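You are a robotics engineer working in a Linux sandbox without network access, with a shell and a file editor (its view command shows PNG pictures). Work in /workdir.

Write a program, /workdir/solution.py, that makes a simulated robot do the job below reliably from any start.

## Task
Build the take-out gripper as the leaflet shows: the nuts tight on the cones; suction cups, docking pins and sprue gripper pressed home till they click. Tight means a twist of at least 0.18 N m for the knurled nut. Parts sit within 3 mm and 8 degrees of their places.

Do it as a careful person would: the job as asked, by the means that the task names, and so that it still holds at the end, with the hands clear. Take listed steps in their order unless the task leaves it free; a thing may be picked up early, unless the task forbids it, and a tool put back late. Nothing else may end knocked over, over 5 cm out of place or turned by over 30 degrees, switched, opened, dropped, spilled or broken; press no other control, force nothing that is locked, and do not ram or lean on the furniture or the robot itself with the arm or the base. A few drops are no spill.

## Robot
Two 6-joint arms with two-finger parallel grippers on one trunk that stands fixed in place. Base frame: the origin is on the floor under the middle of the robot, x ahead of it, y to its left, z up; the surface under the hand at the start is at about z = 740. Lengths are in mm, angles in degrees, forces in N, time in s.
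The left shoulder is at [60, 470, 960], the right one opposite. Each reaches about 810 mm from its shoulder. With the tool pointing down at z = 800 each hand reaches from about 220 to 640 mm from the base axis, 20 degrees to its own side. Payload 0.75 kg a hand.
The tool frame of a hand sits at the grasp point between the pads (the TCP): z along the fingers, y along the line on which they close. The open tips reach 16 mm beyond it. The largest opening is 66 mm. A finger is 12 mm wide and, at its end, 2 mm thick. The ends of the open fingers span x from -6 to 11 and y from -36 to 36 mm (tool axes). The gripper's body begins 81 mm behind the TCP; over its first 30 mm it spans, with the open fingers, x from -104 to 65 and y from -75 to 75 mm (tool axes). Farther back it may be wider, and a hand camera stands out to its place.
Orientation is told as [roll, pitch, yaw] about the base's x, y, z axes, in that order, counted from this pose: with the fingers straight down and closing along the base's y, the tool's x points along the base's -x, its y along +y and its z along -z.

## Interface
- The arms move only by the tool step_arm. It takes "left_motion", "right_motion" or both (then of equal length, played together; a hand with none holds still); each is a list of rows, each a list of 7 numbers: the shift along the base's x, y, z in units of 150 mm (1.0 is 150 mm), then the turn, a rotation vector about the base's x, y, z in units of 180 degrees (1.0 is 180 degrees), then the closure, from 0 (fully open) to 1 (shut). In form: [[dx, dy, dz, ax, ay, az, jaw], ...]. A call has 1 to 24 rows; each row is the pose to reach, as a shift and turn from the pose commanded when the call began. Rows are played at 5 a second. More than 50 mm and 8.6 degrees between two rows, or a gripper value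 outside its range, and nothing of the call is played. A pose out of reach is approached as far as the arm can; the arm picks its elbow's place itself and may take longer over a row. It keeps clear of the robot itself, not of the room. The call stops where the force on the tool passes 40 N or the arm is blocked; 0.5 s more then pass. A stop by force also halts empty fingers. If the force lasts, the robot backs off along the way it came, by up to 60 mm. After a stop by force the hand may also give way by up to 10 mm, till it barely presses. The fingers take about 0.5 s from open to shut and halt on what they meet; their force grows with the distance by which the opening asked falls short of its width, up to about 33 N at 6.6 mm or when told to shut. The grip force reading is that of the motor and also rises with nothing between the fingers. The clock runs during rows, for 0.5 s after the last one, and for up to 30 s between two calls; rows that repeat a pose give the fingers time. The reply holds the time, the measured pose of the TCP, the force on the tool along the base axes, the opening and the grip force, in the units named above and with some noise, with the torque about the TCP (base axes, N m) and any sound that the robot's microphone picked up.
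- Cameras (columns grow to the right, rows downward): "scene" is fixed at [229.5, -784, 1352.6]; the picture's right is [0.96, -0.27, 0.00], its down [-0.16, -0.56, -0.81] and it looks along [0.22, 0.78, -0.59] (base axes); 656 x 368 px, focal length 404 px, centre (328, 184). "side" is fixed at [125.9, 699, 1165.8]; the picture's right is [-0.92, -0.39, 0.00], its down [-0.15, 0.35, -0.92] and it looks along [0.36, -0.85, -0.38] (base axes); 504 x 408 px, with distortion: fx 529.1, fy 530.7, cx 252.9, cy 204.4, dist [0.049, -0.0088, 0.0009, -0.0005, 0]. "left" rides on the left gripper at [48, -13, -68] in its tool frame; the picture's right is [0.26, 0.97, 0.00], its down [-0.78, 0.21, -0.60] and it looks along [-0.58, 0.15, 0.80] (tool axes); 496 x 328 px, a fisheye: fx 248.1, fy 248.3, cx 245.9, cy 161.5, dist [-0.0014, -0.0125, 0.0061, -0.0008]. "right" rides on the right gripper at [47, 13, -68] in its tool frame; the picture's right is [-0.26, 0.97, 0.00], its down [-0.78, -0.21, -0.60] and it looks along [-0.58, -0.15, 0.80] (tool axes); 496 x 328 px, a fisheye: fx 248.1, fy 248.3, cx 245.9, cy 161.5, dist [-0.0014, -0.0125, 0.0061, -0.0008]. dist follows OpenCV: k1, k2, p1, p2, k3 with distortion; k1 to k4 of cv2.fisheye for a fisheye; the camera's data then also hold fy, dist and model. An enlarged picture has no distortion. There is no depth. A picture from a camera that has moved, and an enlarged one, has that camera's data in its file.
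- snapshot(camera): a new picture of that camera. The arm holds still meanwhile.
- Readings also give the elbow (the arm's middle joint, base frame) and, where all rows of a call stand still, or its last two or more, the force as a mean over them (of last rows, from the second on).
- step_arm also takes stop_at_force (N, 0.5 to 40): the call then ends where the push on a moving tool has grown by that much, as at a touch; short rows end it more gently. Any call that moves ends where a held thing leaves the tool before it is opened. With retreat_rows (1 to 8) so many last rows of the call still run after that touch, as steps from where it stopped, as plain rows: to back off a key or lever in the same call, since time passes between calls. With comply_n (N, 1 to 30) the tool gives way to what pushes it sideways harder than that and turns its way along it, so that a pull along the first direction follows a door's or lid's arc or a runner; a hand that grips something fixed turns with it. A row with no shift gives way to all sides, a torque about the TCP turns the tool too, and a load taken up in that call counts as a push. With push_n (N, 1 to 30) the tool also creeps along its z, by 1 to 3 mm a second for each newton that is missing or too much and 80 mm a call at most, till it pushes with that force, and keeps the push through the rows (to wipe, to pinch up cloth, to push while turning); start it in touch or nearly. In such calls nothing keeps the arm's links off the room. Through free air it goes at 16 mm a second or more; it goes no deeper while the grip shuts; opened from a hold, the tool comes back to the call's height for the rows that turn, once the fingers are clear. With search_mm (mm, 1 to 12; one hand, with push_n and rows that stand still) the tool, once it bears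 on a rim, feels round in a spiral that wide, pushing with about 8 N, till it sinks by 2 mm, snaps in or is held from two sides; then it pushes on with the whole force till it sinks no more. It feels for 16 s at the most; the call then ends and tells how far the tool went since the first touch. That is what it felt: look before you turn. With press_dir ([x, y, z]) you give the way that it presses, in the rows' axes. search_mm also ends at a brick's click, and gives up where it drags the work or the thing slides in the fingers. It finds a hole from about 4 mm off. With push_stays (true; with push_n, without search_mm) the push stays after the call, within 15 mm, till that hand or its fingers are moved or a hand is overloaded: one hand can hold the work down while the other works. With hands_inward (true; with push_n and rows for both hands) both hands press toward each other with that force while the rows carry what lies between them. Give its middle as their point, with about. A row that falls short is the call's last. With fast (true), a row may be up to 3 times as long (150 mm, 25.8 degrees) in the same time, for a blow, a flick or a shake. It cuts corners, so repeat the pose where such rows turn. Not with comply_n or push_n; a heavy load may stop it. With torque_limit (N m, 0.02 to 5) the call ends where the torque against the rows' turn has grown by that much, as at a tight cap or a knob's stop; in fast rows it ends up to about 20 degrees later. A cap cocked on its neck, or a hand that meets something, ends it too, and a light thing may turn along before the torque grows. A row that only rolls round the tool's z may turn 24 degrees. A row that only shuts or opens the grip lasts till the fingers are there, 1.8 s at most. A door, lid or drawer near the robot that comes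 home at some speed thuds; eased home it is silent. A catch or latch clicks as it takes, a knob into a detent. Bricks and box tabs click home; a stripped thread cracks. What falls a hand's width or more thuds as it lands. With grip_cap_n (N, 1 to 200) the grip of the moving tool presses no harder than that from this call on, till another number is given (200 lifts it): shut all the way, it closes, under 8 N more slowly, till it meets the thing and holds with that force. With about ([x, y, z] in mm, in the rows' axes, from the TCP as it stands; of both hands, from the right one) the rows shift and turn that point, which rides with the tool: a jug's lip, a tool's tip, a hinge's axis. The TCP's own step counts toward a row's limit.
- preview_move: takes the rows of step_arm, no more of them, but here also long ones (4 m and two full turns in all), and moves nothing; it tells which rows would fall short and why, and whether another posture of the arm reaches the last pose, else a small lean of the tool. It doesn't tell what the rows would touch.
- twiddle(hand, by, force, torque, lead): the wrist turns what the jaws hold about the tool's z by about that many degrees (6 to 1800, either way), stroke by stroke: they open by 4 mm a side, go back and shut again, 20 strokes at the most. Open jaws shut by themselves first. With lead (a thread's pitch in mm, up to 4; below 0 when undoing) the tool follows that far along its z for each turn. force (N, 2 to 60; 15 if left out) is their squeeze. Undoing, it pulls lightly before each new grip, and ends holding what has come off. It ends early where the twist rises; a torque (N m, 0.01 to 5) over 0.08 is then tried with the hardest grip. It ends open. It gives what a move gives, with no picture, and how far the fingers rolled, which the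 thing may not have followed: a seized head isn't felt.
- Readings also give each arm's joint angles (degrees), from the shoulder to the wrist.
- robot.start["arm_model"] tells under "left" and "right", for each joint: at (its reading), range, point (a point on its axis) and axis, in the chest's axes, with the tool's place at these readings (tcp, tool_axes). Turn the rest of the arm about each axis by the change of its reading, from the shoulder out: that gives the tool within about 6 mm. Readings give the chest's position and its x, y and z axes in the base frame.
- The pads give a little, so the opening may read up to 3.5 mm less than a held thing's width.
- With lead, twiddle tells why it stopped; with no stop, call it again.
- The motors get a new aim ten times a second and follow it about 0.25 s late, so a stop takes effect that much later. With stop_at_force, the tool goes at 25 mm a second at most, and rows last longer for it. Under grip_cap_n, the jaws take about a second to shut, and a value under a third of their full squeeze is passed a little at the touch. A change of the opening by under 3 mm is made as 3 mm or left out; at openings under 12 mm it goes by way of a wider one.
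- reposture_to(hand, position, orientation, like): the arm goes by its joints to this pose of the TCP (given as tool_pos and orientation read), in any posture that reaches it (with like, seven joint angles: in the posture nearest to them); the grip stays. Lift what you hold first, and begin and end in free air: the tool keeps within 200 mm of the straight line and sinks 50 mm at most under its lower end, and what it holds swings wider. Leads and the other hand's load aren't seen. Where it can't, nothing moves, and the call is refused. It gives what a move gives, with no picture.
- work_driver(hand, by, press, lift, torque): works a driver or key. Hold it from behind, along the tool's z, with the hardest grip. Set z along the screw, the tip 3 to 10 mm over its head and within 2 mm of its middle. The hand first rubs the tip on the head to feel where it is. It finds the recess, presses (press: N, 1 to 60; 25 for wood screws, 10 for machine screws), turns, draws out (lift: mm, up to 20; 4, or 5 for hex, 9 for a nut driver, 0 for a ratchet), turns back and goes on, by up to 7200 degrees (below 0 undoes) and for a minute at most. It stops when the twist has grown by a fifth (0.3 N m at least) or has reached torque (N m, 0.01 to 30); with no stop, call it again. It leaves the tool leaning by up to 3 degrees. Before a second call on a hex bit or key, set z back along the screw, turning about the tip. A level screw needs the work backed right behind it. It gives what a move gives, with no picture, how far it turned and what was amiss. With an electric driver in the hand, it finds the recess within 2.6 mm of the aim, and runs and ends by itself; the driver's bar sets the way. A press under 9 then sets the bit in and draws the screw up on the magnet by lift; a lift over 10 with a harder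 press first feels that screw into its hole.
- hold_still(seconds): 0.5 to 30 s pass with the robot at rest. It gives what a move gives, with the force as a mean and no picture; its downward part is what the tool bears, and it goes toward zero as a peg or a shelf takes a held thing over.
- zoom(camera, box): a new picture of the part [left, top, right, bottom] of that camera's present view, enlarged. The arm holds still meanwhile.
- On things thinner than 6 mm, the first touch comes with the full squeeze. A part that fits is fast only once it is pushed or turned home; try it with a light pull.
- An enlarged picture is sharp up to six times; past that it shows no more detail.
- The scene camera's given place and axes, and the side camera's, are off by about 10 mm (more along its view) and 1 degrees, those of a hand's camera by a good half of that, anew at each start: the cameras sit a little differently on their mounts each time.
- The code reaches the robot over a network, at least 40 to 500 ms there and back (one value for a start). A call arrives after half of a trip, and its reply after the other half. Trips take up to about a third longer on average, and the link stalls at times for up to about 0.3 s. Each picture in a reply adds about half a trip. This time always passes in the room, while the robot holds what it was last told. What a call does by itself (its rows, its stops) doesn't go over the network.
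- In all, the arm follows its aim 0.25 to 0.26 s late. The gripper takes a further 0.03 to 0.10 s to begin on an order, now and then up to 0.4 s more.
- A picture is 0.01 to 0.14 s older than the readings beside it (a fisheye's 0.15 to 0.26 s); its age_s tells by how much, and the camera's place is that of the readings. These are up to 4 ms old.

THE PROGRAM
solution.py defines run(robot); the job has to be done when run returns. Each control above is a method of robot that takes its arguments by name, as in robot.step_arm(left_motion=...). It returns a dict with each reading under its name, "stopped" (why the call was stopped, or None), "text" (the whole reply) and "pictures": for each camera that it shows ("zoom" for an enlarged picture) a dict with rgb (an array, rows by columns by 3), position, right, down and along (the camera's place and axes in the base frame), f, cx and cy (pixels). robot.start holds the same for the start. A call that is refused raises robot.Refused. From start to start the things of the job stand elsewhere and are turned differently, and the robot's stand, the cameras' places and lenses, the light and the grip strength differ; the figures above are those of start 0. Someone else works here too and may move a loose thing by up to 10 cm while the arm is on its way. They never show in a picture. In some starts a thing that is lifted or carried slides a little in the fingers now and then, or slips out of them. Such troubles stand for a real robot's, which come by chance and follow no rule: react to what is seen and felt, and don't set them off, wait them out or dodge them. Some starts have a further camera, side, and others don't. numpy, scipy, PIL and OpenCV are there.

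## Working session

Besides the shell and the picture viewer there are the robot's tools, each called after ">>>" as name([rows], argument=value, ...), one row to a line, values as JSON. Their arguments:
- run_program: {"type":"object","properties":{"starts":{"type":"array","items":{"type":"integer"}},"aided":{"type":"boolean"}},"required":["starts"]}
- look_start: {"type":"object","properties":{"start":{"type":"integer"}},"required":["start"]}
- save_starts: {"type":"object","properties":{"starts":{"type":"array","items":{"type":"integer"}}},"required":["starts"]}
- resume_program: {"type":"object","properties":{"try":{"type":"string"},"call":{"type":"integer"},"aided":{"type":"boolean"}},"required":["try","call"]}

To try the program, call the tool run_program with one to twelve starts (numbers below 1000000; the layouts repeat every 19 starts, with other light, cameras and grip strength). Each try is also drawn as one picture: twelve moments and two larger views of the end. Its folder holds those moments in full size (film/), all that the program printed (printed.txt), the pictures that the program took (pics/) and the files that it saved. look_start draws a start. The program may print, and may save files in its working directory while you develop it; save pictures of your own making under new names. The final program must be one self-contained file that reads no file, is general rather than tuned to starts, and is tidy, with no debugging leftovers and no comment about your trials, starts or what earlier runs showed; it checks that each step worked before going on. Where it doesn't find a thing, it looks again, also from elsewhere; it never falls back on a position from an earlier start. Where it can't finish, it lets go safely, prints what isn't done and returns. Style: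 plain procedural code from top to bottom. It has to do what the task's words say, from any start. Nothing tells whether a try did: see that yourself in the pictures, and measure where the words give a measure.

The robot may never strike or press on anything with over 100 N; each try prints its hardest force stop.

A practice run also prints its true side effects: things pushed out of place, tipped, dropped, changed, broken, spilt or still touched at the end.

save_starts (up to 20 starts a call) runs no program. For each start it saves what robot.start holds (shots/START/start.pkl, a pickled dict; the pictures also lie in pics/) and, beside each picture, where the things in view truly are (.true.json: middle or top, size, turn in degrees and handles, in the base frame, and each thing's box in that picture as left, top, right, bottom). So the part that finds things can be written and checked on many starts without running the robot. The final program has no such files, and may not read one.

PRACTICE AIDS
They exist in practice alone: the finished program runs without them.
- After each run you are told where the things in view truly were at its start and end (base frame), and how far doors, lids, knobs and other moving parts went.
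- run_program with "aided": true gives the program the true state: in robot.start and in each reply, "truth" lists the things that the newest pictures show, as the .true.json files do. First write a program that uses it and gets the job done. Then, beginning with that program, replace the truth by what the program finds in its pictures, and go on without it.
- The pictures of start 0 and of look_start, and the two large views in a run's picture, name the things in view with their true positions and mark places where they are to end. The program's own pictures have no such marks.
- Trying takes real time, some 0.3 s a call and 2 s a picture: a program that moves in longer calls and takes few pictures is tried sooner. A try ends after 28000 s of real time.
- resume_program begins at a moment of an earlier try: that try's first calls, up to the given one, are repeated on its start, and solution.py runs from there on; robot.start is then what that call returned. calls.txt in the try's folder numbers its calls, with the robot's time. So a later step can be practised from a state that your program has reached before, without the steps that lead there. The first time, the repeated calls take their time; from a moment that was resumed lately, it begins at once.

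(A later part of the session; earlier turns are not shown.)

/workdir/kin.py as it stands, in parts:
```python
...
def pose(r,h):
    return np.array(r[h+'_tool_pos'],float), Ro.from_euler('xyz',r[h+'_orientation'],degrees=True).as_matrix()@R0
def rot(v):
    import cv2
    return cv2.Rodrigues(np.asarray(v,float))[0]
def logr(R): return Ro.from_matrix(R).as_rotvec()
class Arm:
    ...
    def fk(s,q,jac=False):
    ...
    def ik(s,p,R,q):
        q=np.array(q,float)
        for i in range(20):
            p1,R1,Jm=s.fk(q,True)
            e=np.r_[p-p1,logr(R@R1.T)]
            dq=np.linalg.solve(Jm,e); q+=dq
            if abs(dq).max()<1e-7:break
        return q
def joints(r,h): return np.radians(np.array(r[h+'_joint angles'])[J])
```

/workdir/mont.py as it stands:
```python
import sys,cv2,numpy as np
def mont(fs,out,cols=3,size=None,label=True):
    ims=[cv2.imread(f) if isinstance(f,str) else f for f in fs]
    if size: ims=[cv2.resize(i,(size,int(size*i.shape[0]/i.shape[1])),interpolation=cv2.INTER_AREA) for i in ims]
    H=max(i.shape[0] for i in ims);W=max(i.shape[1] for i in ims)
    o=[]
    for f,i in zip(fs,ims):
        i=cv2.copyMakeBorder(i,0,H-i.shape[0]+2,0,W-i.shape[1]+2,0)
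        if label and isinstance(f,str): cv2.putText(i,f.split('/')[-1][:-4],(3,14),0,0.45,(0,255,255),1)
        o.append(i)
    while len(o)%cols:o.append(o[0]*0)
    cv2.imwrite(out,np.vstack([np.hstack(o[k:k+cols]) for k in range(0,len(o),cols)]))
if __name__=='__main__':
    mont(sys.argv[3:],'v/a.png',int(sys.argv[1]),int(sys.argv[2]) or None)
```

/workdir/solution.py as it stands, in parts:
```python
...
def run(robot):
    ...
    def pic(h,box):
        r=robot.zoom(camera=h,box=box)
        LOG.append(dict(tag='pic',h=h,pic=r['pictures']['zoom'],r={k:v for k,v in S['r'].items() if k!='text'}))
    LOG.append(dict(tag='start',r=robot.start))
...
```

View /workdir/runs/004_start0/film.png

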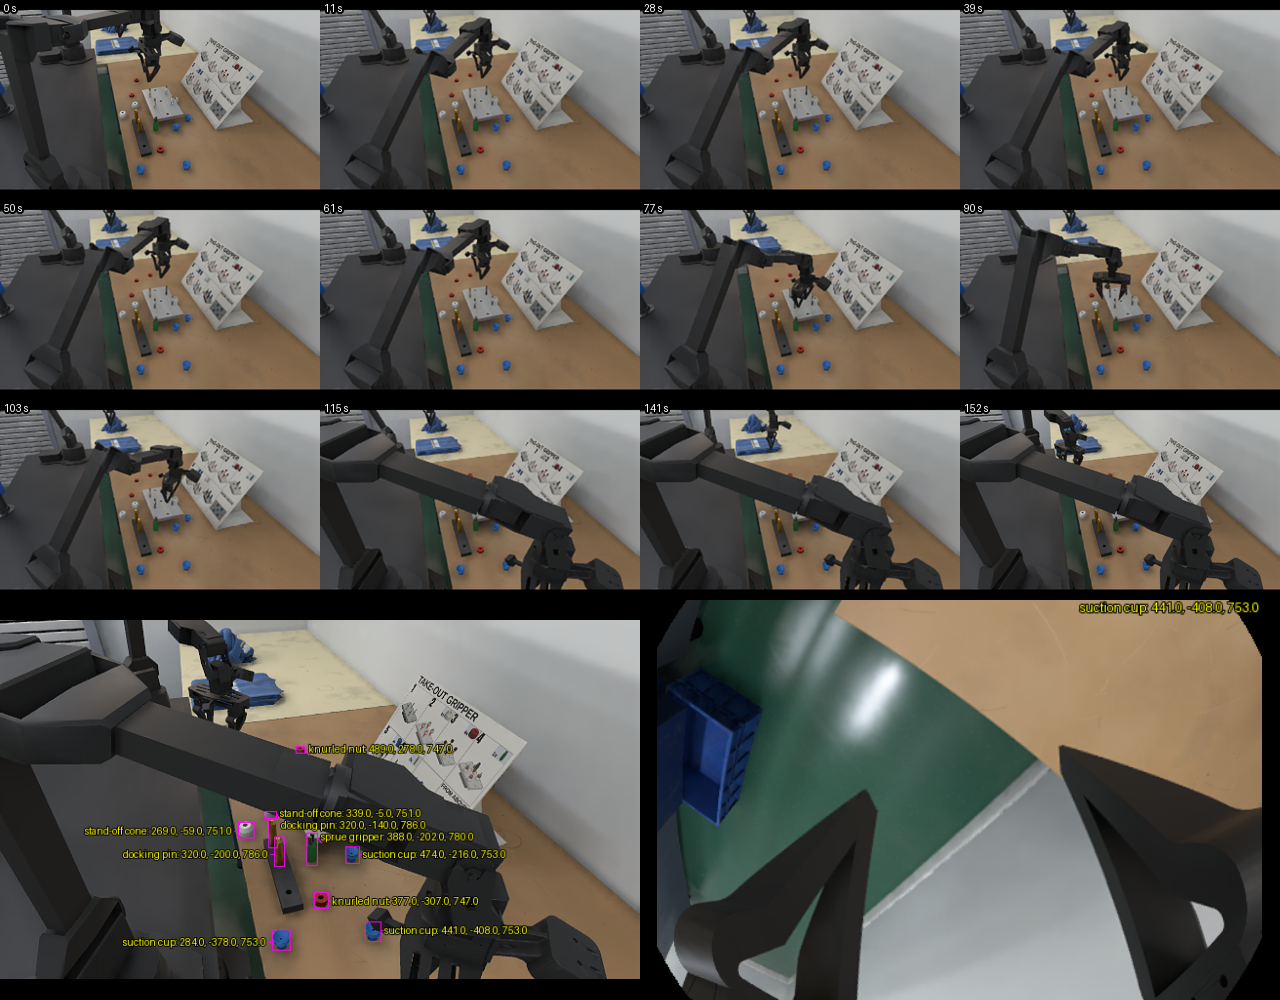

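```bash
cd /workdir; cat > /tmp/a.py <<'E'
import pickle,sys,json,glob
sys.path.insert(0,'/workdir')
from kin import *
np.set_printoptions(precision=1,suppress=True,linewidth=200)
for s in range(19):
    d=pickle.load(open(f'shots/{s}/start.pkl','rb'))
    T={}
    for f in glob.glob(f'shots/{s}/pics/*.true.json'):
        for t in json.load(open(f))['things']:
            T[(t['name'],tuple(t['centre']))]=t
    pin=max([k[1] for k in T if k[0]=='docking pin'],key=lambda c:c[1])
    pl=np.array(pin[:2])+[130,90]
    o=[]
    S={}
    for h in('left','right'):
        m=d['arm_model'][h];P=np.array(m['point']); S[h]=P[1][:2]
        o+=[P[1],round(np.linalg.norm(P[3]-P[1])),round(np.linalg.norm(P[5]-P[3])),round(np.linalg.norm(m['tcp']-P[5])),round(np.linalg.norm(pl-P[1][:2]))]
    print(s,pl,*o)
    print('     ',[(k[0][:4],round(np.linalg.norm(k[1][:2]-S['left'])),round(np.linalg.norm(k[1][:2]-S['right']))) for k in sorted(T) if k[0]!='leaflet'])
E
python3 /tmp/a.py
```

```text
0 [450. -50.] [ 60. 470.   0.] 306 300 200 650 [  60. -470.    0.] 306 300 200 573
      [('dock', 719, 375), ('dock', 663, 420), ('knur', 469, 627), ('knur', 839, 356), ('knur', 406, 785), ('knur', 470, 862), ('spru', 748, 424), ('stan', 569, 461), ('stan', 551, 542), ('stan', 547, 675), ('stan', 689, 660), ('suct', 877, 242), ('suct', 957, 386), ('suct', 801, 486), ('suct', 809, 569)]
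1 [400. 150.] [ 60. 470.   0.] 306 300 200 467 [  60. -470.    0.] 306 300 200 707
      [('dock', 515, 515), ('dock', 461, 570), ('knur', 277, 849), ('knur', 323, 973), ('knur', 414, 940), ('knur', 553, 756), ('spru', 694, 413), ('stan', 229, 835), ('stan', 352, 742), ('stan', 370, 836), ('stan', 441, 844), ('suct', 528, 465), ('suct', 622, 503), ('suct', 609, 603), ('suct', 661, 641)]
2 [400. 150.] [ 60. 470.   0.] 306 300 200 467 [  60. -470.    0.] 306 300 200 707
      [('dock', 515, 515), ('dock', 461, 570), ('knur', 262, 832), ('knur', 237, 916), ('knur', 382, 849), ('knur', 576, 751), ('spru', 675, 432), ('stan', 227, 971), ('stan', 456, 911), ('stan', 536, 805), ('stan', 493, 1081), ('suct', 351, 734), ('suct', 642, 531), ('suct', 610, 679), ('suct', 805, 542)]
3 [500. -50.] [ 60. 470.   0.] 306 300 200 681 [  60. -470.    0.] 306 300 200 608
      [('dock', 738, 411), ('dock', 684, 453), ('knur', 558, 544), ('knur', 434, 753), ('knur', 555, 625), ('knur', 593, 805), ('spru', 947, 612), ('stan', 650, 505), ('stan', 395, 838), ('stan', 687, 769), ('stan', 631, 954), ('suct', 638, 442), ('suct', 789, 478), ('suct', 942, 435), ('suct', 827, 648)]
4 [450. -50.] [ 60. 470.   0.] 306 300 200 650 [  60. -470.    0.] 306 300 200 573
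      [('dock', 719, 375), ('dock', 663, 420), ('knur', 530, 524), ('knur', 451, 670), ('knur', 527, 651), ('knur', 692, 697), ('spru', 866, 449), ('stan', 430, 598), ('stan', 411, 755), ('stan', 488, 769), ('stan', 610, 850), ('suct', 568, 543), ('suct', 868, 342), ('suct', 946, 411), ('suct', 865, 521)]
5 [450.   0.] [ 60. 470.   0.] 306 300 200 611 [  60. -470.    0.] 306 300 200 611
      [('dock', 672, 412), ('dock', 617, 460), ('knur', 444, 610), ('knur', 459, 694), ('knur', 570, 807), ('knur', 657, 772), ('spru', 778, 365), ('stan', 524, 562), ('stan', 372, 769), ('stan', 395, 867), ('stan', 486, 800), ('suct', 898, 432), ('suct', 767, 533), ('suct', 915, 483), ('suct', 716, 665)]
6 [ 350. -100.] [ 60. 470.   0.] 306 300 200 640 [  60. -470.    0.] 306 300 200 470
      [('dock', 738, 272), ('dock', 679, 322), ('knur', 530, 464), ('knur', 330, 673), ('knur', 323, 754), ('knur', 511, 758), ('spru', 805, 369), ('stan', 436, 549), ('stan', 427, 703), ('stan', 784, 477), ('stan', 668, 566), ('suct', 730, 322), ('suct', 507, 553), ('suct', 890, 266), ('suct', 978, 397)]
7 [550. 100.] [ 60. 470.   0.] 306 300 200 614 [  60. -470.    0.] 306 300 200 752
      [('dock', 632, 553), ('dock', 584, 600), ('knur', 554, 570), ('knur', 420, 896), ('knur', 471, 953), ('knur', 491, 1067), ('spru', 752, 674), ('stan', 477, 860), ('stan', 565, 880), ('stan', 670, 843), ('stan', 656, 1072), ('suct', 769, 505), ('suct', 724, 610), ('suct', 888, 554), ('suct', 821, 662)]
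8 [ 450. -100.] [ 60. 470.   0.] 306 300 200 691 [  60. -470.    0.] 306 300 200 538
      [('dock', 766, 341), ('dock', 709, 382), ('knur', 627, 432), ('knur', 404, 696), ('knur', 590, 526), ('knur', 485, 694), ('spru', 652, 483), ('stan', 586, 674), ('stan', 535, 756), ('stan', 704, 650), ('stan', 582, 854), ('suct', 897, 352), ('suct', 855, 389), ('suct', 849, 505), ('suct', 917, 540)]
9 [500. -50.] [ 60. 470.   0.] 306 300 200 681 [  60. -470.    0.] 306 300 200 608
      [('dock', 738, 411), ('dock', 684, 453), ('knur', 435, 763), ('knur', 491, 703), ('knur', 647, 780), ('knur', 790, 647), ('spru', 488, 596), ('stan', 421, 693), ('stan', 521, 640), ('stan', 380, 904), ('stan', 504, 780), ('suct', 615, 493), ('suct', 824, 465), ('suct', 963, 423), ('suct', 847, 595)]
10 [350.   0.] [ 60. 470.   0.] 306 300 200 552 [  60. -470.    0.] 306 300 200 552
      [('dock', 640, 358), ('dock', 582, 412), ('knur', 526, 457), ('knur', 475, 741), ('knur', 584, 648), ('knur', 630, 618), ('spru', 473, 512), ('stan', 393, 636), ('stan', 266, 815), ('stan', 346, 711), ('stan', 375, 801), ('suct', 848, 208), ('suct', 787, 359), ('suct', 735, 443), ('suct', 715, 545)]
11 [500.   0.] [ 60. 470.   0.] 306 300 200 644 [  60. -470.    0.] 306 300 200 644
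      [('dock', 693, 446), ('dock', 640, 490), ('knur', 561, 527), ('knur', 488, 641), ('knur', 436, 737), ('knur', 700, 745), ('spru', 933, 491), ('stan', 400, 803), ('stan', 487, 763), ('stan', 489, 861), ('stan', 576, 810), ('suct', 894, 421), ('suct', 737, 513), ('suct', 874, 498), ('suct', 811, 593)]
12 [400. -50.] [ 60. 470.   0.] 306 300 200 621 [  60. -470.    0.] 306 300 200 540
      [('dock', 702, 342), ('dock', 645, 391), ('knur', 697, 313), ('knur', 536, 524), ('knur', 515, 705), ('knur', 550, 798), ('spru', 839, 351), ('stan', 489, 519), ('stan', 404, 692), ('stan', 473, 751), ('stan', 628, 840), ('suct', 754, 364), ('suct', 921, 315), ('suct', 815, 434), ('suct', 736, 591)]
13 [ 450. -100.] [ 60. 470.   0.] 306 300 200 691 [  60. -470.    0.] 306 300 200 538
      [('dock', 766, 341), ('dock', 709, 382), ('knur', 770, 295), ('knur', 441, 729), ('knur', 409, 784), ('knur', 510, 822), ('spru', 834, 415), ('stan', 492, 561), ('stan', 660, 458), ('stan', 531, 628), ('stan', 585, 724), ('suct', 984, 370), ('suct', 913, 397), ('suct', 854, 469), ('suct', 838, 581)]
14 [450.  50.] [ 60. 470.   0.] 306 300 200 573 [  60. -470.    0.] 306 300 200 650
      [('dock', 626, 452), ('dock', 572, 502), ('knur', 396, 665), ('knur', 659, 493), ('knur', 453, 875), ('knur', 664, 775), ('spru', 520, 513), ('stan', 379, 893), ('stan', 717, 690), ('stan', 619, 814), ('stan', 592, 978), ('suct', 807, 341), ('suct', 732, 524), ('suct', 772, 584), ('suct', 947, 525)]
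15 [550.   0.] [ 60. 470.   0.] 306 300 200 679 [  60. -470.    0.] 306 300 200 679
      [('dock', 717, 482), ('dock', 666, 523), ('knur', 606, 554), ('knur', 546, 619), ('knur', 520, 684), ('knur', 560, 876), ('spru', 822, 601), ('stan', 464, 738), ('stan', 514, 829), ('stan', 561, 763), ('stan', 642, 820), ('suct', 923, 413), ('suct', 743, 523), ('suct', 821, 496), ('suct', 834, 653)]
16 [500.  50.] [ 60. 470.   0.] 306 300 200 608 [  60. -470.    0.] 306 300 200 681
      [('dock', 649, 483), ('dock', 597, 530), ('knur', 477, 673), ('knur', 412, 793), ('knur', 463, 1009), ('knur', 566, 928), ('spru', 872, 591), ('stan', 332, 819), ('stan', 546, 839), ('stan', 540, 991), ('stan', 633, 834), ('suct', 741, 363), ('suct', 805, 397), ('suct', 793, 542), ('suct', 714, 724)]
17 [400.   0.] [ 60. 470.   0.] 306 300 200 580 [  60. -470.    0.] 306 300 200 580
      [('dock', 655, 383), ('dock', 598, 434), ('knur', 377, 682), ('knur', 361, 863), ('knur', 659, 645), ('knur', 588, 733), ('spru', 477, 674), ('stan', 322, 749), ('stan', 714, 474), ('stan', 397, 926), ('stan', 434, 849), ('suct', 773, 320), ('suct', 854, 312), ('suct', 735, 547), ('suct', 707, 608)]
18 [500.  50.] [ 60. 470.   0.] 306 300 200 608 [  60. -470.    0.] 306 300 200 681
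      [('dock', 649, 483), ('dock', 597, 530), ('knur', 345, 940), ('knur', 419, 815), ('knur', 497, 822), ('knur', 471, 875), ('spru', 782, 531), ('stan', 476, 624), ('stan', 444, 737), ('stan', 564, 623), ('stan', 571, 832), ('suct', 774, 480), ('suct', 913, 492), ('suct', 782, 591), ('suct', 896, 583)]
```

```bash
cd /workdir; cat > /tmp/a.py <<'E'
import pickle,sys,json,glob,cv2
sys.path.insert(0,'/workdir')
from kin import *
from mont import mont
from scipy.optimize import least_squares
ims=[]
for s in range(19):
    d=pickle.load(open(f'shots/{s}/start.pkl','rb'))
    T={}
    for f in glob.glob(f'shots/{s}/pics/*.true.json'):
        for t in json.load(open(f))['things']:
            T[(t['name'],tuple(t['centre']))]=t
    pin=max([k[1] for k in T if k[0]=='docking pin'],key=lambda c:c[1])
    pl=np.array(pin[:2])+[130,90]
    p=d['pictures']['scene']
    gx,gy=np.meshgrid(np.arange(-160,160,1.),np.arange(-160,160,1.),indexing='ij')
    X=np.stack([pl[0]-gx,pl[1]-gy,gx*0+778],-1)-p['position']
    z=X@p['along']
    im=cv2.remap(p['rgb'][...,::-1].copy(),(p['cx']+p['f']*(X@p['right'])/z).astype('f4'),(p['cy']+p['f']*(X@p['down'])/z).astype('f4'),cv2.INTER_CUBIC)
    cv2.drawMarker(im,(160,160),(0,0,255),0,12); cv2.putText(im,str(s),(5,20),0,0.6,(0,255,255),2)
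    ims.append(im)
mont(ims,'v/a.png',5)
E
python3 /tmp/a.py
```

```text
(no output)
```

View /workdir/v/a.png

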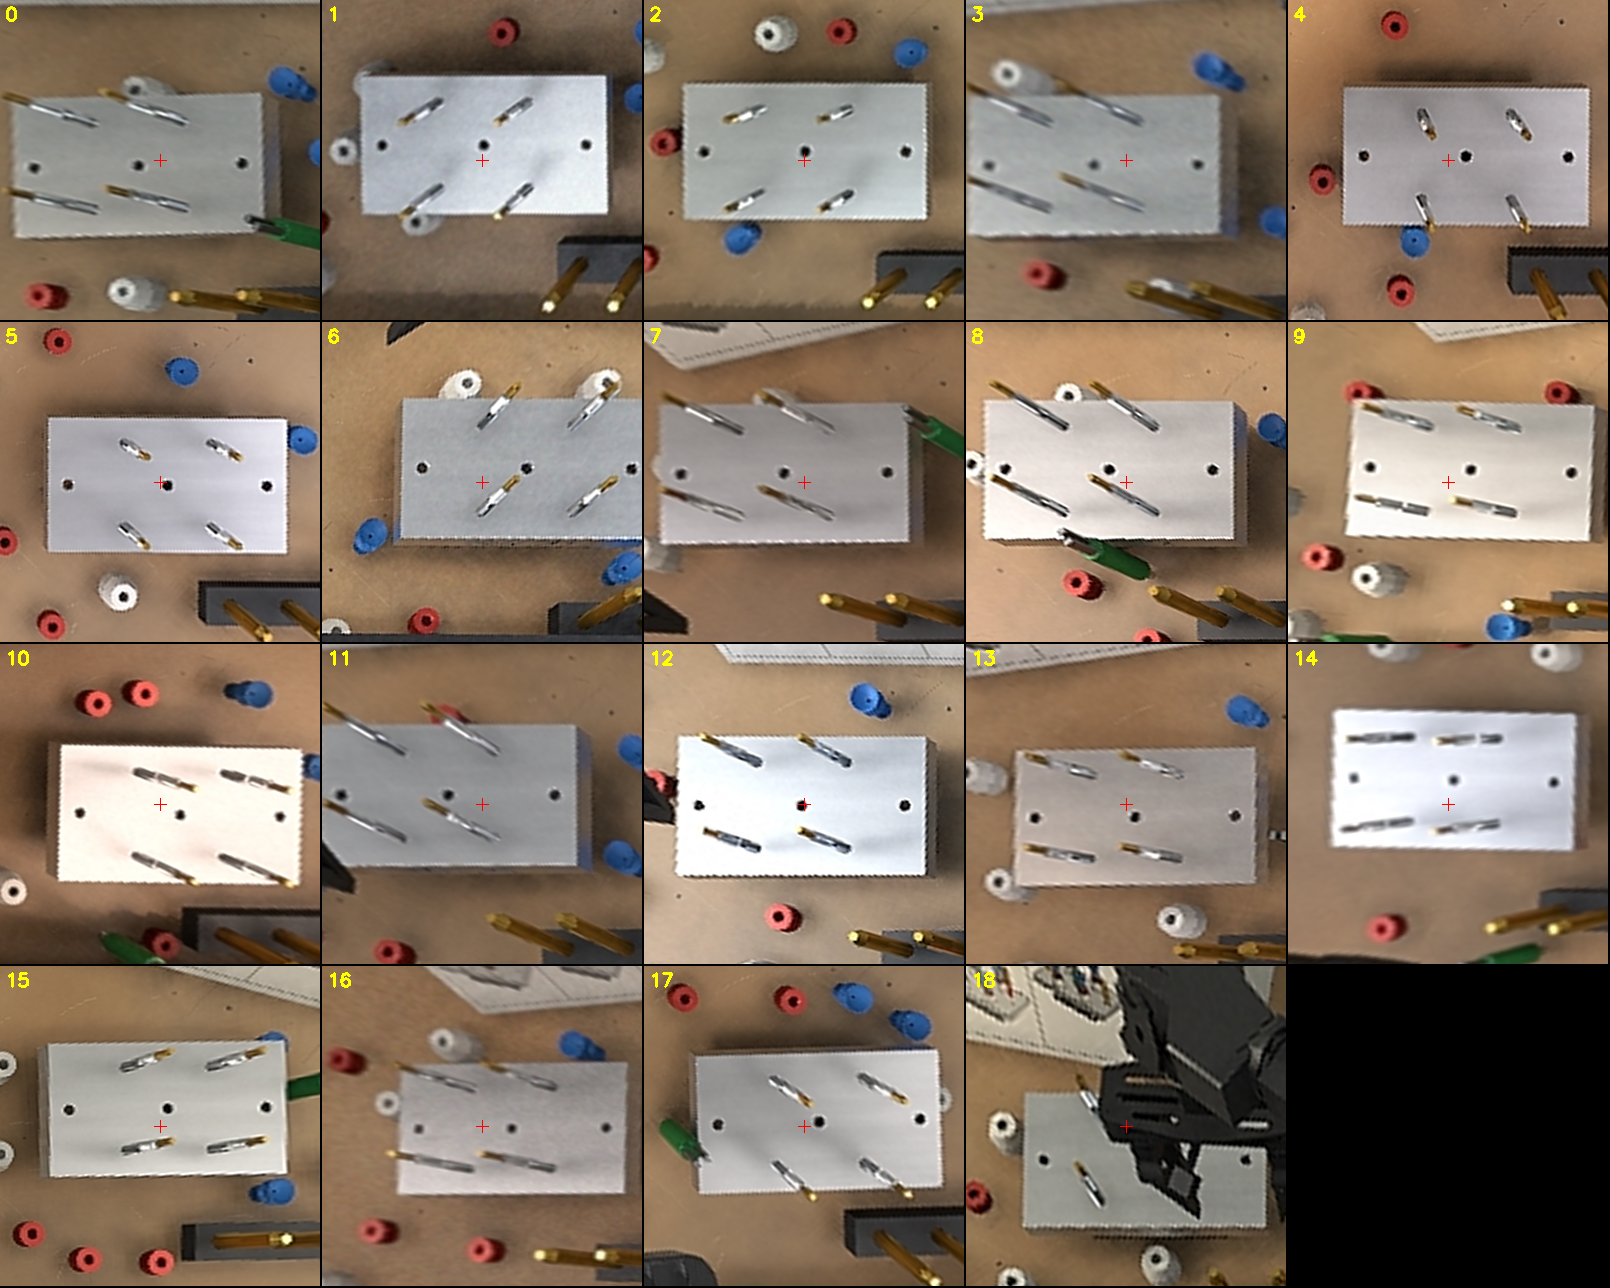

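```bash
cd /workdir; fs=$(ls runs/004_start19/pics/*zoom.png | head -12); python3 mont.py 4 0 $fs
```

```text
(no output)
```

View /workdir/v/a.png

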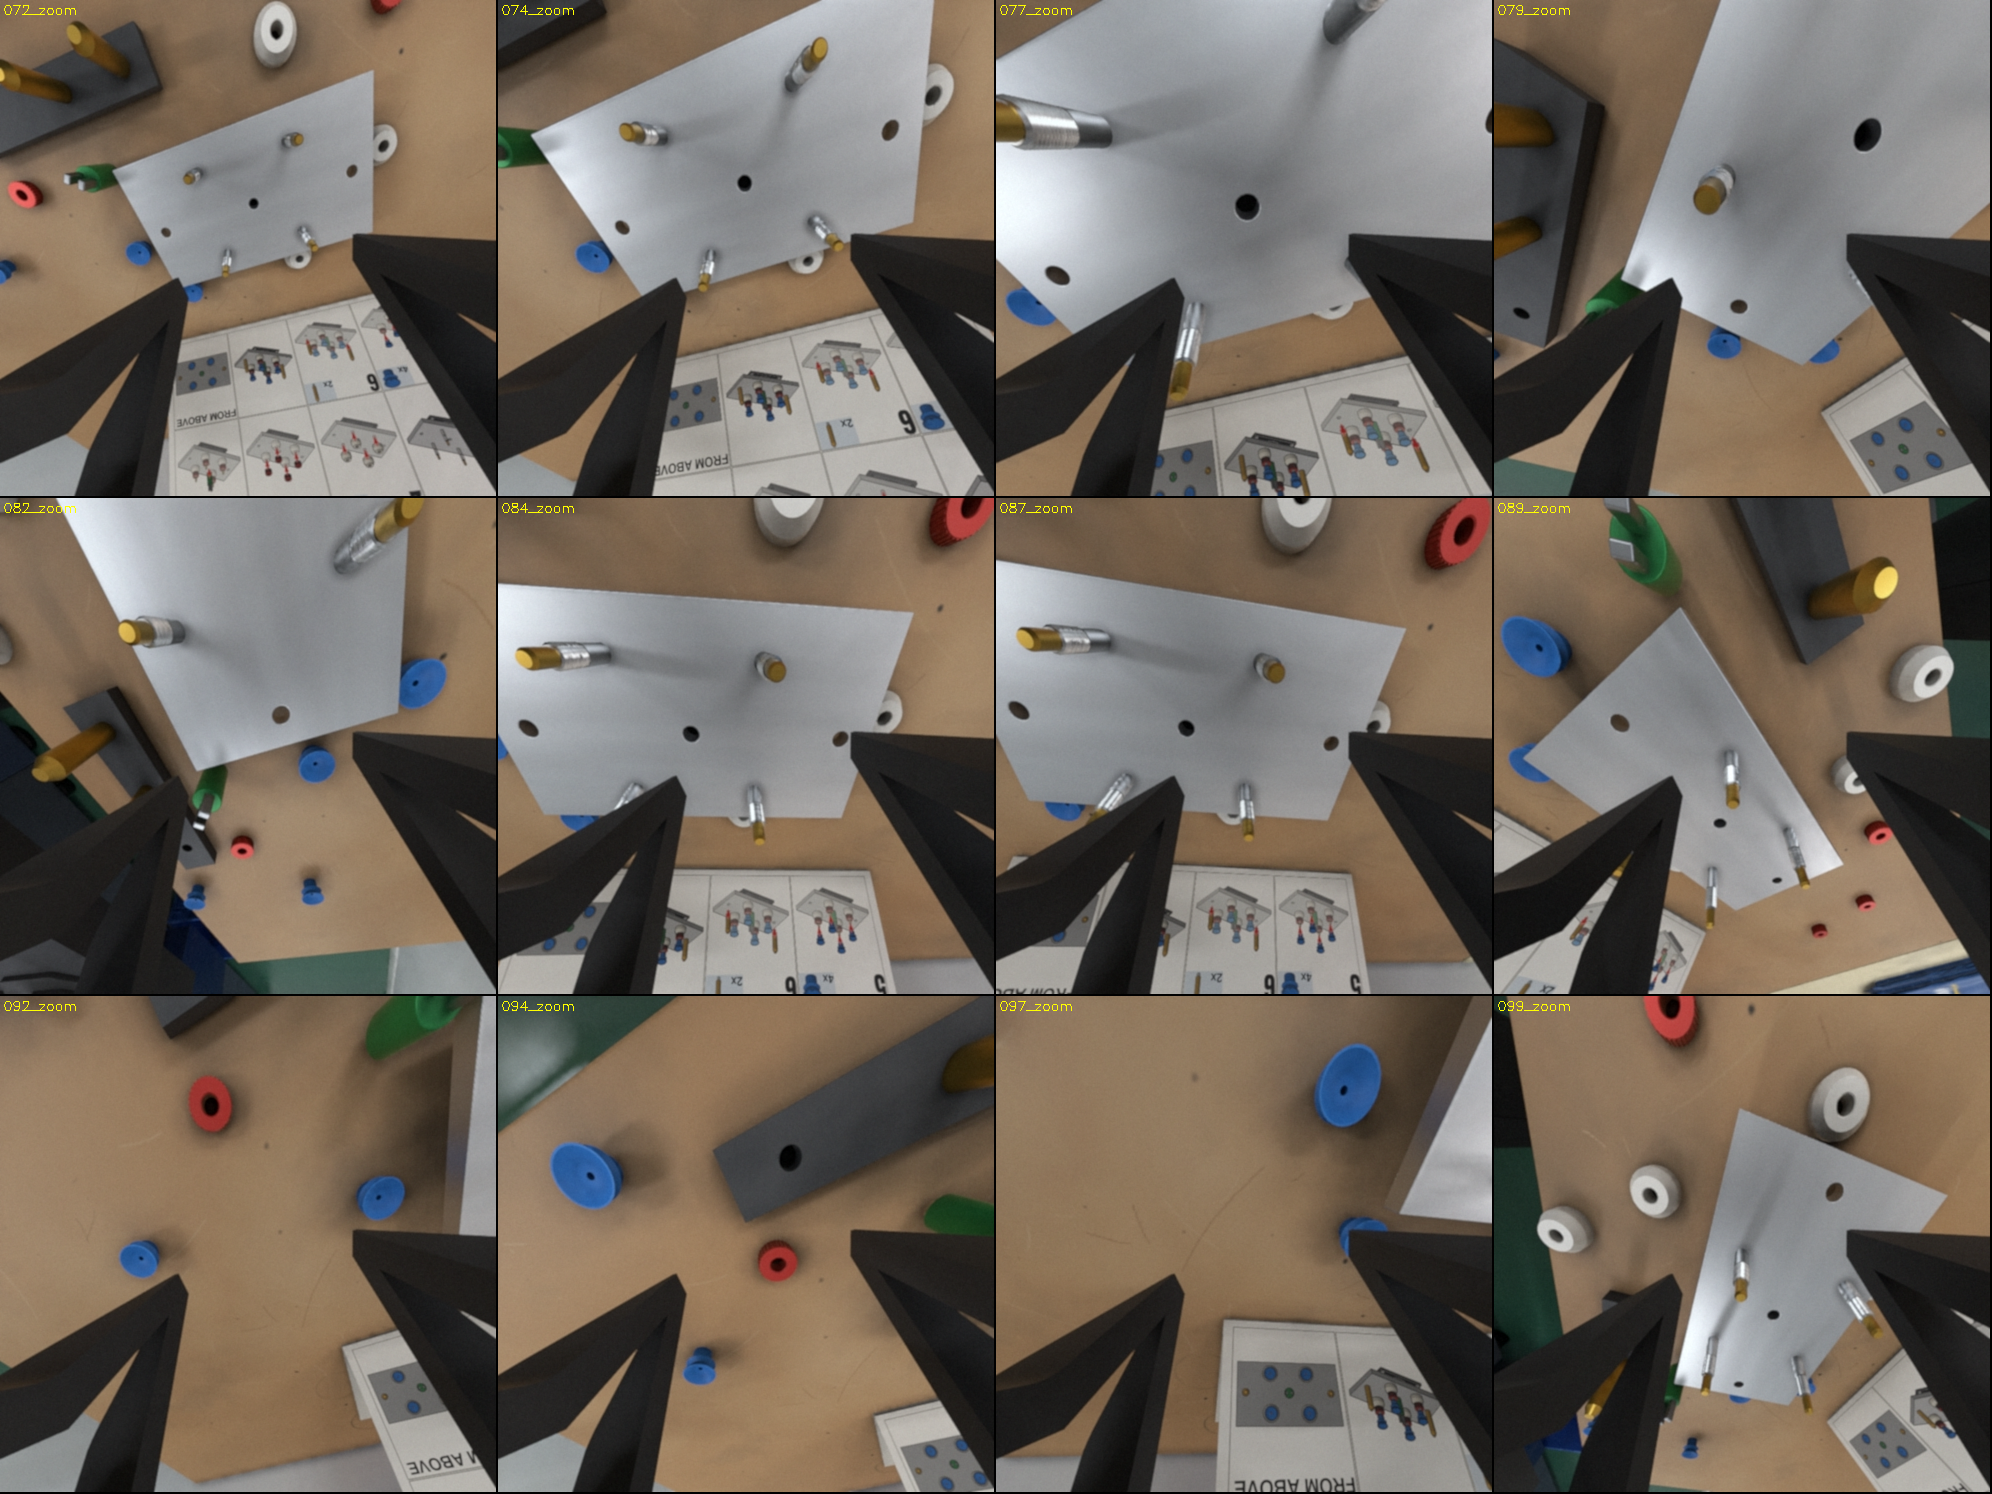

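```bash
cd /workdir; cat > /tmp/a.py <<'E'
import pickle,sys,json,glob,cv2
sys.path.insert(0,'/workdir')
from kin import *
from scipy.optimize import least_squares
np.set_printoptions(precision=2,suppress=True,linewidth=200)
D='runs/002_start0/pics/'
C={k:json.load(open(D+'%03d_zoom.json'%k)) for k in (6,7,9)}
def model(g):
    cx,cy,z,a,b,sx,sy,hy,H,T=g
    c=np.array([cx,cy,z])
    M={}
    for n,(i,j) in dict(FL=(1,1),FR=(1,-1),NL=(-1,1),NR=(-1,-1)).items():
        M['c'+n]=c+[i*a,j*b,0];M['u'+n]=c+[i*a,j*b,-T];M['b'+n]=c+[i*sx,j*sy,0];M['t'+n]=c+[i*sx,j*sy,H]
    M['h0']=c;M['hL']=c+[0,hy,0];M['hR']=c+[0,-hy,0]
    M.update(cone1=[339,-5,762],cone2=[269,-59,762],pin1=[320,-140,828],pin2=[320,-200,828],cup1=[284,-378,766],cup2=[441,-408,766],nut=[377,-307,754],cone3=[447,83,762],nut2=[338,92,754],nut3=[394,240,754],cup3=[547,-176,766],cup4=[474,-216,766],cone4=[544,-21,762])
    return M
O=[]
for n,(u,v) in dict(tFR=(1225,452),tNR=(1376,474),tFL=(1150,509),tNL=(1311,535),bFR=(1226,548),bNR=(1374,573),bFL=(1153,611),bNL=(1311,641),hR=(1337,523.5),h0=(1266,593),hL=(1180,677),cFL=(1032,668),cNL=(1300,724),cNR=(1465,529),cFR=(1238,494),uFL=(1032,697),uNL=(1300,755),cone1=(1449,735),cone3=(1154,777),cup2=(1490,429)).items(): O.append((6,n,u-1008,v-408))
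for n,(u,v) in dict(cone1=(123,330),cone2=(292,308),pin1=(239,113),pin2=(267,76),cup1=(381,84),cup2=(161,38),nut=(210,117)).items(): O.append((7,n,u,v))
for n,(u,v) in dict(tNL=(226,572),tFL=(352,552),tNR=(264,649),tFR=(398,626),bNL=(228,646),bFL=(351,624),bNR=(265,725),bFR=(396,700),hL=(266,589),h0=(309,671.5),hR=(360,769),cNL=(164,589),cFL=(353,561),cFR=(480,768),uFR=(479,789),cone1=(114,689),cone2=(21,758),pin1=(121,739),pin2=(144,808),nut2=(88,619),nut3=(124,508),cup3=(513,787),cup4=(422,856),cone4=(418,651)).items(): O.append((9,n,u,v-500))
def res(x):
    M=model(x[12:]);r=[]
    for k,n,u,v in O:
        c=C[k];e=x[:6] if k<9 else x[6:12]
        R=rot(e[3:]/500)@np.array([c['right'],c['down'],c['along']]).T
        d=(np.array(M[n])-c['position']-e[:3])@R
        r+=[c['cx']+c['f']*d[0]/d[2]-u,c['cy']+c['f']*d[1]/d[2]-v]
    return np.r_[r,x[:12]/15]
s=least_squares(res,np.r_[np.zeros(12),450,-50,780,67,120,42,45,100,60,14],loss='soft_l1')
print(s.x[:12]);print('cx,cy,z,a,b,sx,sy,hy,H,T',s.x[12:]);print(np.sqrt(np.mean(s.fun**2)))
E
python3 /tmp/a.py
```

```text
[ -0.12   5.77   7.05   0.63   0.31   1.35  -4.    -2.32  -5.03  -0.43  -2.43 -11.66]
cx,cy,z,a,b,sx,sy,hy,H,T [454.96 -60.26 790.18  67.66 119.31  41.99  43.6  100.15  55.5   15.8 ]
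0.619283638331704
```

```bash
cd /workdir; cat > dev0.py <<'E'
import time,pickle,cv2
LOG=[]
SH={'left':np.array([60,470,960.]),'right':np.array([60,-470,960.])}
def slim(r): return {k:v for k,v in r.items() if k not in('text','pictures')}
def grasp(az,tilt,flip):
    a,t=np.radians(az),np.radians(tilt)
    z=np.array([np.sin(t)*np.cos(a),np.sin(t)*np.sin(a),-np.cos(t)])
    y=np.array([-np.sin(a),np.cos(a),0])*(-1 if flip else 1)
    return np.column_stack([np.cross(y,z),y,z])
def azim(h,p): return np.degrees(np.arctan2(p[1]-SH[h][1],p[0]-SH[h][0]))
class Dev:
    def __init__(s,robot):
        s.robot=robot;s.r=robot.start;s.cmd={h:pose(s.r,h) for h in SH};s.A={h:Arm(s.r,h) for h in SH}
        s.qc={h:s.A[h].ik(*s.cmd[h],joints(s.r,h)) for h in SH};s.jaw={h:0 for h in SH}
        LOG.append(dict(tag='start',r=robot.start))
    def q(s,h,p,R,flip=None):
        W=np.array(p)-200*R[:,2]; d=np.linalg.norm(W-SH[h])
        assert d<598,('reach',p,d)
        q0=s.qc[h].copy(); q0[0]=np.radians(azim(h,W))*(1 if h=='right' else -1);q0[1:5]=np.radians([30,75,0,60])
        best=None
        for w in (-2,-1,0,1,2):
            q0[5]=w
            try:q=s.A[h].ik(np.array(p,float),R,q0)
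            except Exception: continue
            q=(q+np.pi)%(2*np.pi)-np.pi
            pp,RR=s.A[h].fk(q)
            if np.linalg.norm(pp-p)<.1 and abs(q[3])<2.5 and q[2]>0.2 and abs(q[0])<2 : return q
        raise Exception(('ik',p))
    def goq(s,h,q,hold=0,tag='',**kw):
        A=s.A[h];q0=s.qc[h]
        for n in range(1,200):
            P=[A.fk(q0+(q-q0)*k/n) for k in range(n+1)]
            if all(np.linalg.norm(a[0]-b[0])<42 and np.degrees(np.linalg.norm(logr(a[1]@b[1].T)))<8.3 for a,b in zip(P,P[1:])):break
        P=P[1:]+[P[-1]]*hold
        while P:
            c,P=P[:24],P[24:];p0,Rc=s.cmd[h]
            rows=[[float(x) for x in [*((p-p0)/150),*(logr(R@Rc.T)/np.pi),s.jaw[h]]] for p,R in c]
            s.r=s.robot.step_arm(**{h+'_motion':rows},**kw);s.cmd[h]=c[-1]
            if s.r['stopped'] or 'short' in s.r['text']: print(s.r['stopped'],[l for l in s.r['text'].split('\n') if 'short' in l])
        s.qc[h]=q.copy()
        LOG.append(dict(tag=tag,h=h,cmd=s.cmd[h],qc=q.copy(),r=slim(s.r)))
    def go(s,h,p,R,**kw): s.goq(h,s.q(h,p,R),**kw)
    def pic(s,cam,box,tag='pic'):
        r=s.robot.zoom(camera=cam,box=[float(b) for b in box])
        LOG.append(dict(tag=tag,h=cam,box=box,pic=r['pictures']['zoom'],r=slim(s.r)))
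    def look(s,cam,X,half,tag='look'):
        p=s.robot.start['pictures'][cam];d=np.array(X)-p['position'];z=d@p['along']
        u,v=p['cx']+p['f']*d@p['right']/z,p['cy']+p['f']*d@p['down']/z;w=half*p['f']/z
        H,W=p['rgb'].shape[:2]
        s.pic(cam,[max(0,u-w),max(0,v-w),min(W,u+w),min(H,v+w)],tag)
E
cat > exp.py <<'E'
def run(robot):
  D=Dev(robot);rng=np.random.default_rng(0)
  try:
    for X,w in (([339,-5,751],35),([338,92,747],30),([284,-378,753],40),([388,-202,780],55),([320,-170,786],55),([413,-16,818],45)):
        D.look('side',X,w,'part')
    D.go('left',[330,480,1000],grasp(0,0,0))
    c=np.array(robot.start['pictures']['side']['position']);P=np.array([330,-150,930.])
    v=(c-P-[0,0,60]);v/=np.linalg.norm(v);z=np.array([0,0,-1])+v*v[2];z/=np.linalg.norm(z)
    for jaw,R in ((0,np.column_stack([np.cross(v,z),v,z])),(0,np.column_stack([-v,np.cross(z,-v),z])),(1,np.column_stack([-v,np.cross(z,-v),z]))):
        D.jaw['right']=jaw
        D.go('right',P,R,hold=2);D.look('side',P-70*z,130,'grip');D.look('side',P-25*z,60,'grip')
    D.jaw['right']=0
    for h in ('right','left'):
        sg=1 if h=='right' else -1
        for p,da,tilt,flip in [([430,-100,930],0,0,0),([450,-60,960],0,20,0),([455,-60,900],0,35,0),([455,-60,900],35,35,0),([455,-60,900],-35,35,0),([350,-60,950],-60,0,0),([380,-60,930],60,10,0),([455,-60,950],10,20,1),([455,-60,910],30,30,1),([500,-20,910],20,35,1),([420,-160,900],20,0,1),([330,-160,1000],-30,10,0),([500,-200,950],60,20,0)]:
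            p=np.array(p,float)
            if h=='left': p[1]=-p[1]-40; p[0]-=20; tilt+=8
            R=grasp(azim(h,p)+sg*da,tilt,flip)
            try: q=D.q(h,p,R)
            except Exception as e: print(h,p,e);continue
            if abs(q[5])>np.radians(172): print('roll',h,p,np.degrees(q));continue
            D.goq(h,q,hold=2,tag='big');D.pic(h,[70,0,420,250])
            if tilt in (35,43,0,8) and da==0:
                for k in range(25):
                    D.goq(h,q+np.radians(rng.uniform(-1,1,6)*[1.2,1.5,2.5,1.5,1.5,1.5]),tag='fric')
                    if k<4:D.pic(h,[70,0,420,250])
        D.go(h,[330,-480*sg,1000],grasp(0,0,0))
  finally:
    pickle.dump(LOG,open('log.pkl','wb'))
E
cat kin.py dev0.py exp.py > solution.py
```

```text
(no output)
```

>>> run_program(starts=[0,19])

```text
start 0: the program ran to its end; ended at 254 s after 189 calls; force stops 0; side effects: none; picture: runs/005_start0/film.png
truly, at the start (base frame, mm): stand-off cone middle [544.0, -21.0, 751.0], turned 9.0 degrees; stand-off cone middle [269.0, -59.0, 751.0], turned -110.0 degrees; stand-off cone middle [339.0, -5.0, 751.0], turned 125.0 degrees; stand-off cone middle [447.0, 83.0, 751.0], turned 43.0 degrees; knurled nut middle [338.0, 92.0, 747.0], turned 1.0 degrees; suction cup middle [284.0, -378.0, 753.0], turned 76.0 degrees; knurled nut middle [489.0, 278.0, 747.0], turned -138.0 degrees; suction cup middle [441.0, -408.0, 753.0], turned -148.0 degrees; knurled nut middle [394.0, 240.0, 747.0], turned -170.0 degrees; suction cup middle [474.0, -216.0, 753.0], turned 97.0 degrees; knurled nut middle [377.0, -307.0, 747.0], turned -78.0 degrees; suction cup middle [547.0, -176.0, 753.0], turned 80.0 degrees; docking pin middle [320.0, -140.0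, 786.0], turned -90.0 degrees; docking pin middle [320.0, -200.0, 786.0], turned -90.0 degrees; sprue gripper middle [388.0, -202.0, 780.0], turned -132.0 degrees; leaflet middle [738.0, -60.0, 873.0], turned -91.0 degrees
truly, at the end (base frame, mm): stand-off cone middle [544.0, -21.0, 751.0], turned 9.0 degrees; stand-off cone middle [269.0, -59.0, 751.0], turned -110.0 degrees; stand-off cone middle [339.0, -5.0, 751.0], turned 125.0 degrees; stand-off cone middle [447.0, 83.0, 751.0], turned 43.0 degrees; knurled nut middle [338.0, 92.0, 747.0], turned 1.0 degrees; suction cup middle [284.0, -378.0, 753.0], turned 76.0 degrees; knurled nut middle [489.0, 278.0, 747.0], turned -138.0 degrees; suction cup middle [441.0, -408.0, 753.0], turned -148.0 degrees; knurled nut middle [394.0, 240.0, 747.0], turned -170.0 degrees; suction cup middle [474.0, -216.0, 753.0], turned 97.0 degrees; knurled nut middle [377.0, -307.0, 747.0], turned -78.0 degrees; suction cup middle [547.0, -176.0, 753.0], turned 80.0 degrees; docking pin middle [320.0, -140.0, 786.0], turned -90.0 degrees; docking pin middle [320.0, -200.0, 786.0], turned -90.0 degrees; sprue gripper middle [388.0, -202.0, 780.0], turned -132.0 degrees

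start 19: the program ran to its end; ended at 216 s after 189 calls; force stops 0; side effects: none; picture: runs/005_start19/film.png
truly, at the start (base frame, mm): stand-off cone middle [544.0, -21.0, 751.0], turned 9.0 degrees; stand-off cone middle [269.0, -59.0, 751.0], turned -110.0 degrees; stand-off cone middle [339.0, -5.0, 751.0], turned 125.0 degrees; stand-off cone middle [447.0, 83.0, 751.0], turned 43.0 degrees; knurled nut middle [338.0, 92.0, 747.0], turned 1.0 degrees; suction cup middle [284.0, -378.0, 753.0], turned 76.0 degrees; knurled nut middle [489.0, 278.0, 747.0], turned -138.0 degrees; suction cup middle [441.0, -408.0, 753.0], turned -148.0 degrees; knurled nut middle [394.0, 240.0, 747.0], turned -170.0 degrees; suction cup middle [474.0, -216.0, 753.0], turned 97.0 degrees; knurled nut middle [377.0, -307.0, 747.0], turned -78.0 degrees; suction cup middle [547.0, -176.0, 753.0], turned 80.0 degrees; docking pin middle [320.0, -140.0, 786.0], turned -90.0 degrees; docking pin middle [320.0, -200.0, 786.0], turned -90.0 degrees; sprue gripper middle [388.0, -202.0, 780.0], turned -132.0 degrees
truly, at the end (base frame, mm): stand-off cone middle [544.0, -21.0, 751.0], turned 9.0 degrees; stand-off cone middle [269.0, -59.0, 751.0], turned -110.0 degrees; stand-off cone middle [339.0, -5.0, 751.0], turned 125.0 degrees; stand-off cone middle [447.0, 83.0, 751.0], turned 43.0 degrees; knurled nut middle [338.0, 92.0, 747.0], turned 1.0 degrees; suction cup middle [284.0, -378.0, 753.0], turned 76.0 degrees; knurled nut middle [489.0, 278.0, 747.0], turned -138.0 degrees; suction cup middle [441.0, -408.0, 753.0], turned -148.0 degrees; knurled nut middle [394.0, 240.0, 747.0], turned -170.0 degrees; suction cup middle [474.0,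 -216.0, 753.0], turned 97.0 degrees; knurled nut middle [377.0, -307.0, 747.0], turned -78.0 degrees; suction cup middle [547.0, -176.0, 753.0], turned 80.0 degrees; docking pin middle [320.0, -140.0, 786.0], turned -90.0 degrees; docking pin middle [320.0, -200.0, 786.0], turned -90.0 degrees; sprue gripper middle [388.0, -202.0, 780.0], turned -132.0 degrees
None ["left hand out of reach, approached as far as the arm can: row 9 (row 9: the arm can't take that pose from this posture; short by 6.0 mm and 2.0 degrees)"]
None ['left hand out of reach, approached as far as the arm can: row 3 (row 3: joint 4 at its end (1 is at the shoulder); short by 3.0 mm and 7.0 degrees)']
None ['left hand out of reach, approached as far as the arm can: row 8 (row 8: the arm is stretched; short by 5.0 mm and 10.0 degrees)']
None ['left hand out of reach, approached as far as the arm can: row 1 (row 1: the arm is stretched; short by 3.0 mm and 8.0 degrees)']
None ['left hand out of reach, approached as far as the arm can: row 10 (row 10: joint 6 at its end (1 is at the shoulder); short by 3.0 mm and 3.0 degrees)']
None ['left hand out of reach, approached as far as the arm can: row 1 (row 1: joint 6 at its end (1 is at the shoulder); short by 16.0 mm and 7.0 degrees)']
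None ['left hand out of reach, approached as far as the arm can: row 13 (row 13: joint 5 at its end (1 is at the shoulder); short by 27.0 mm and 8.0 degrees)']
```

```bash
cd /workdir; cat runs/005_start0/printed.txt; fs=$(ls runs/005_start0/pics/*zoom.png | head -12); python3 mont.py 4 0 $fs
```

```text
(no output)
```

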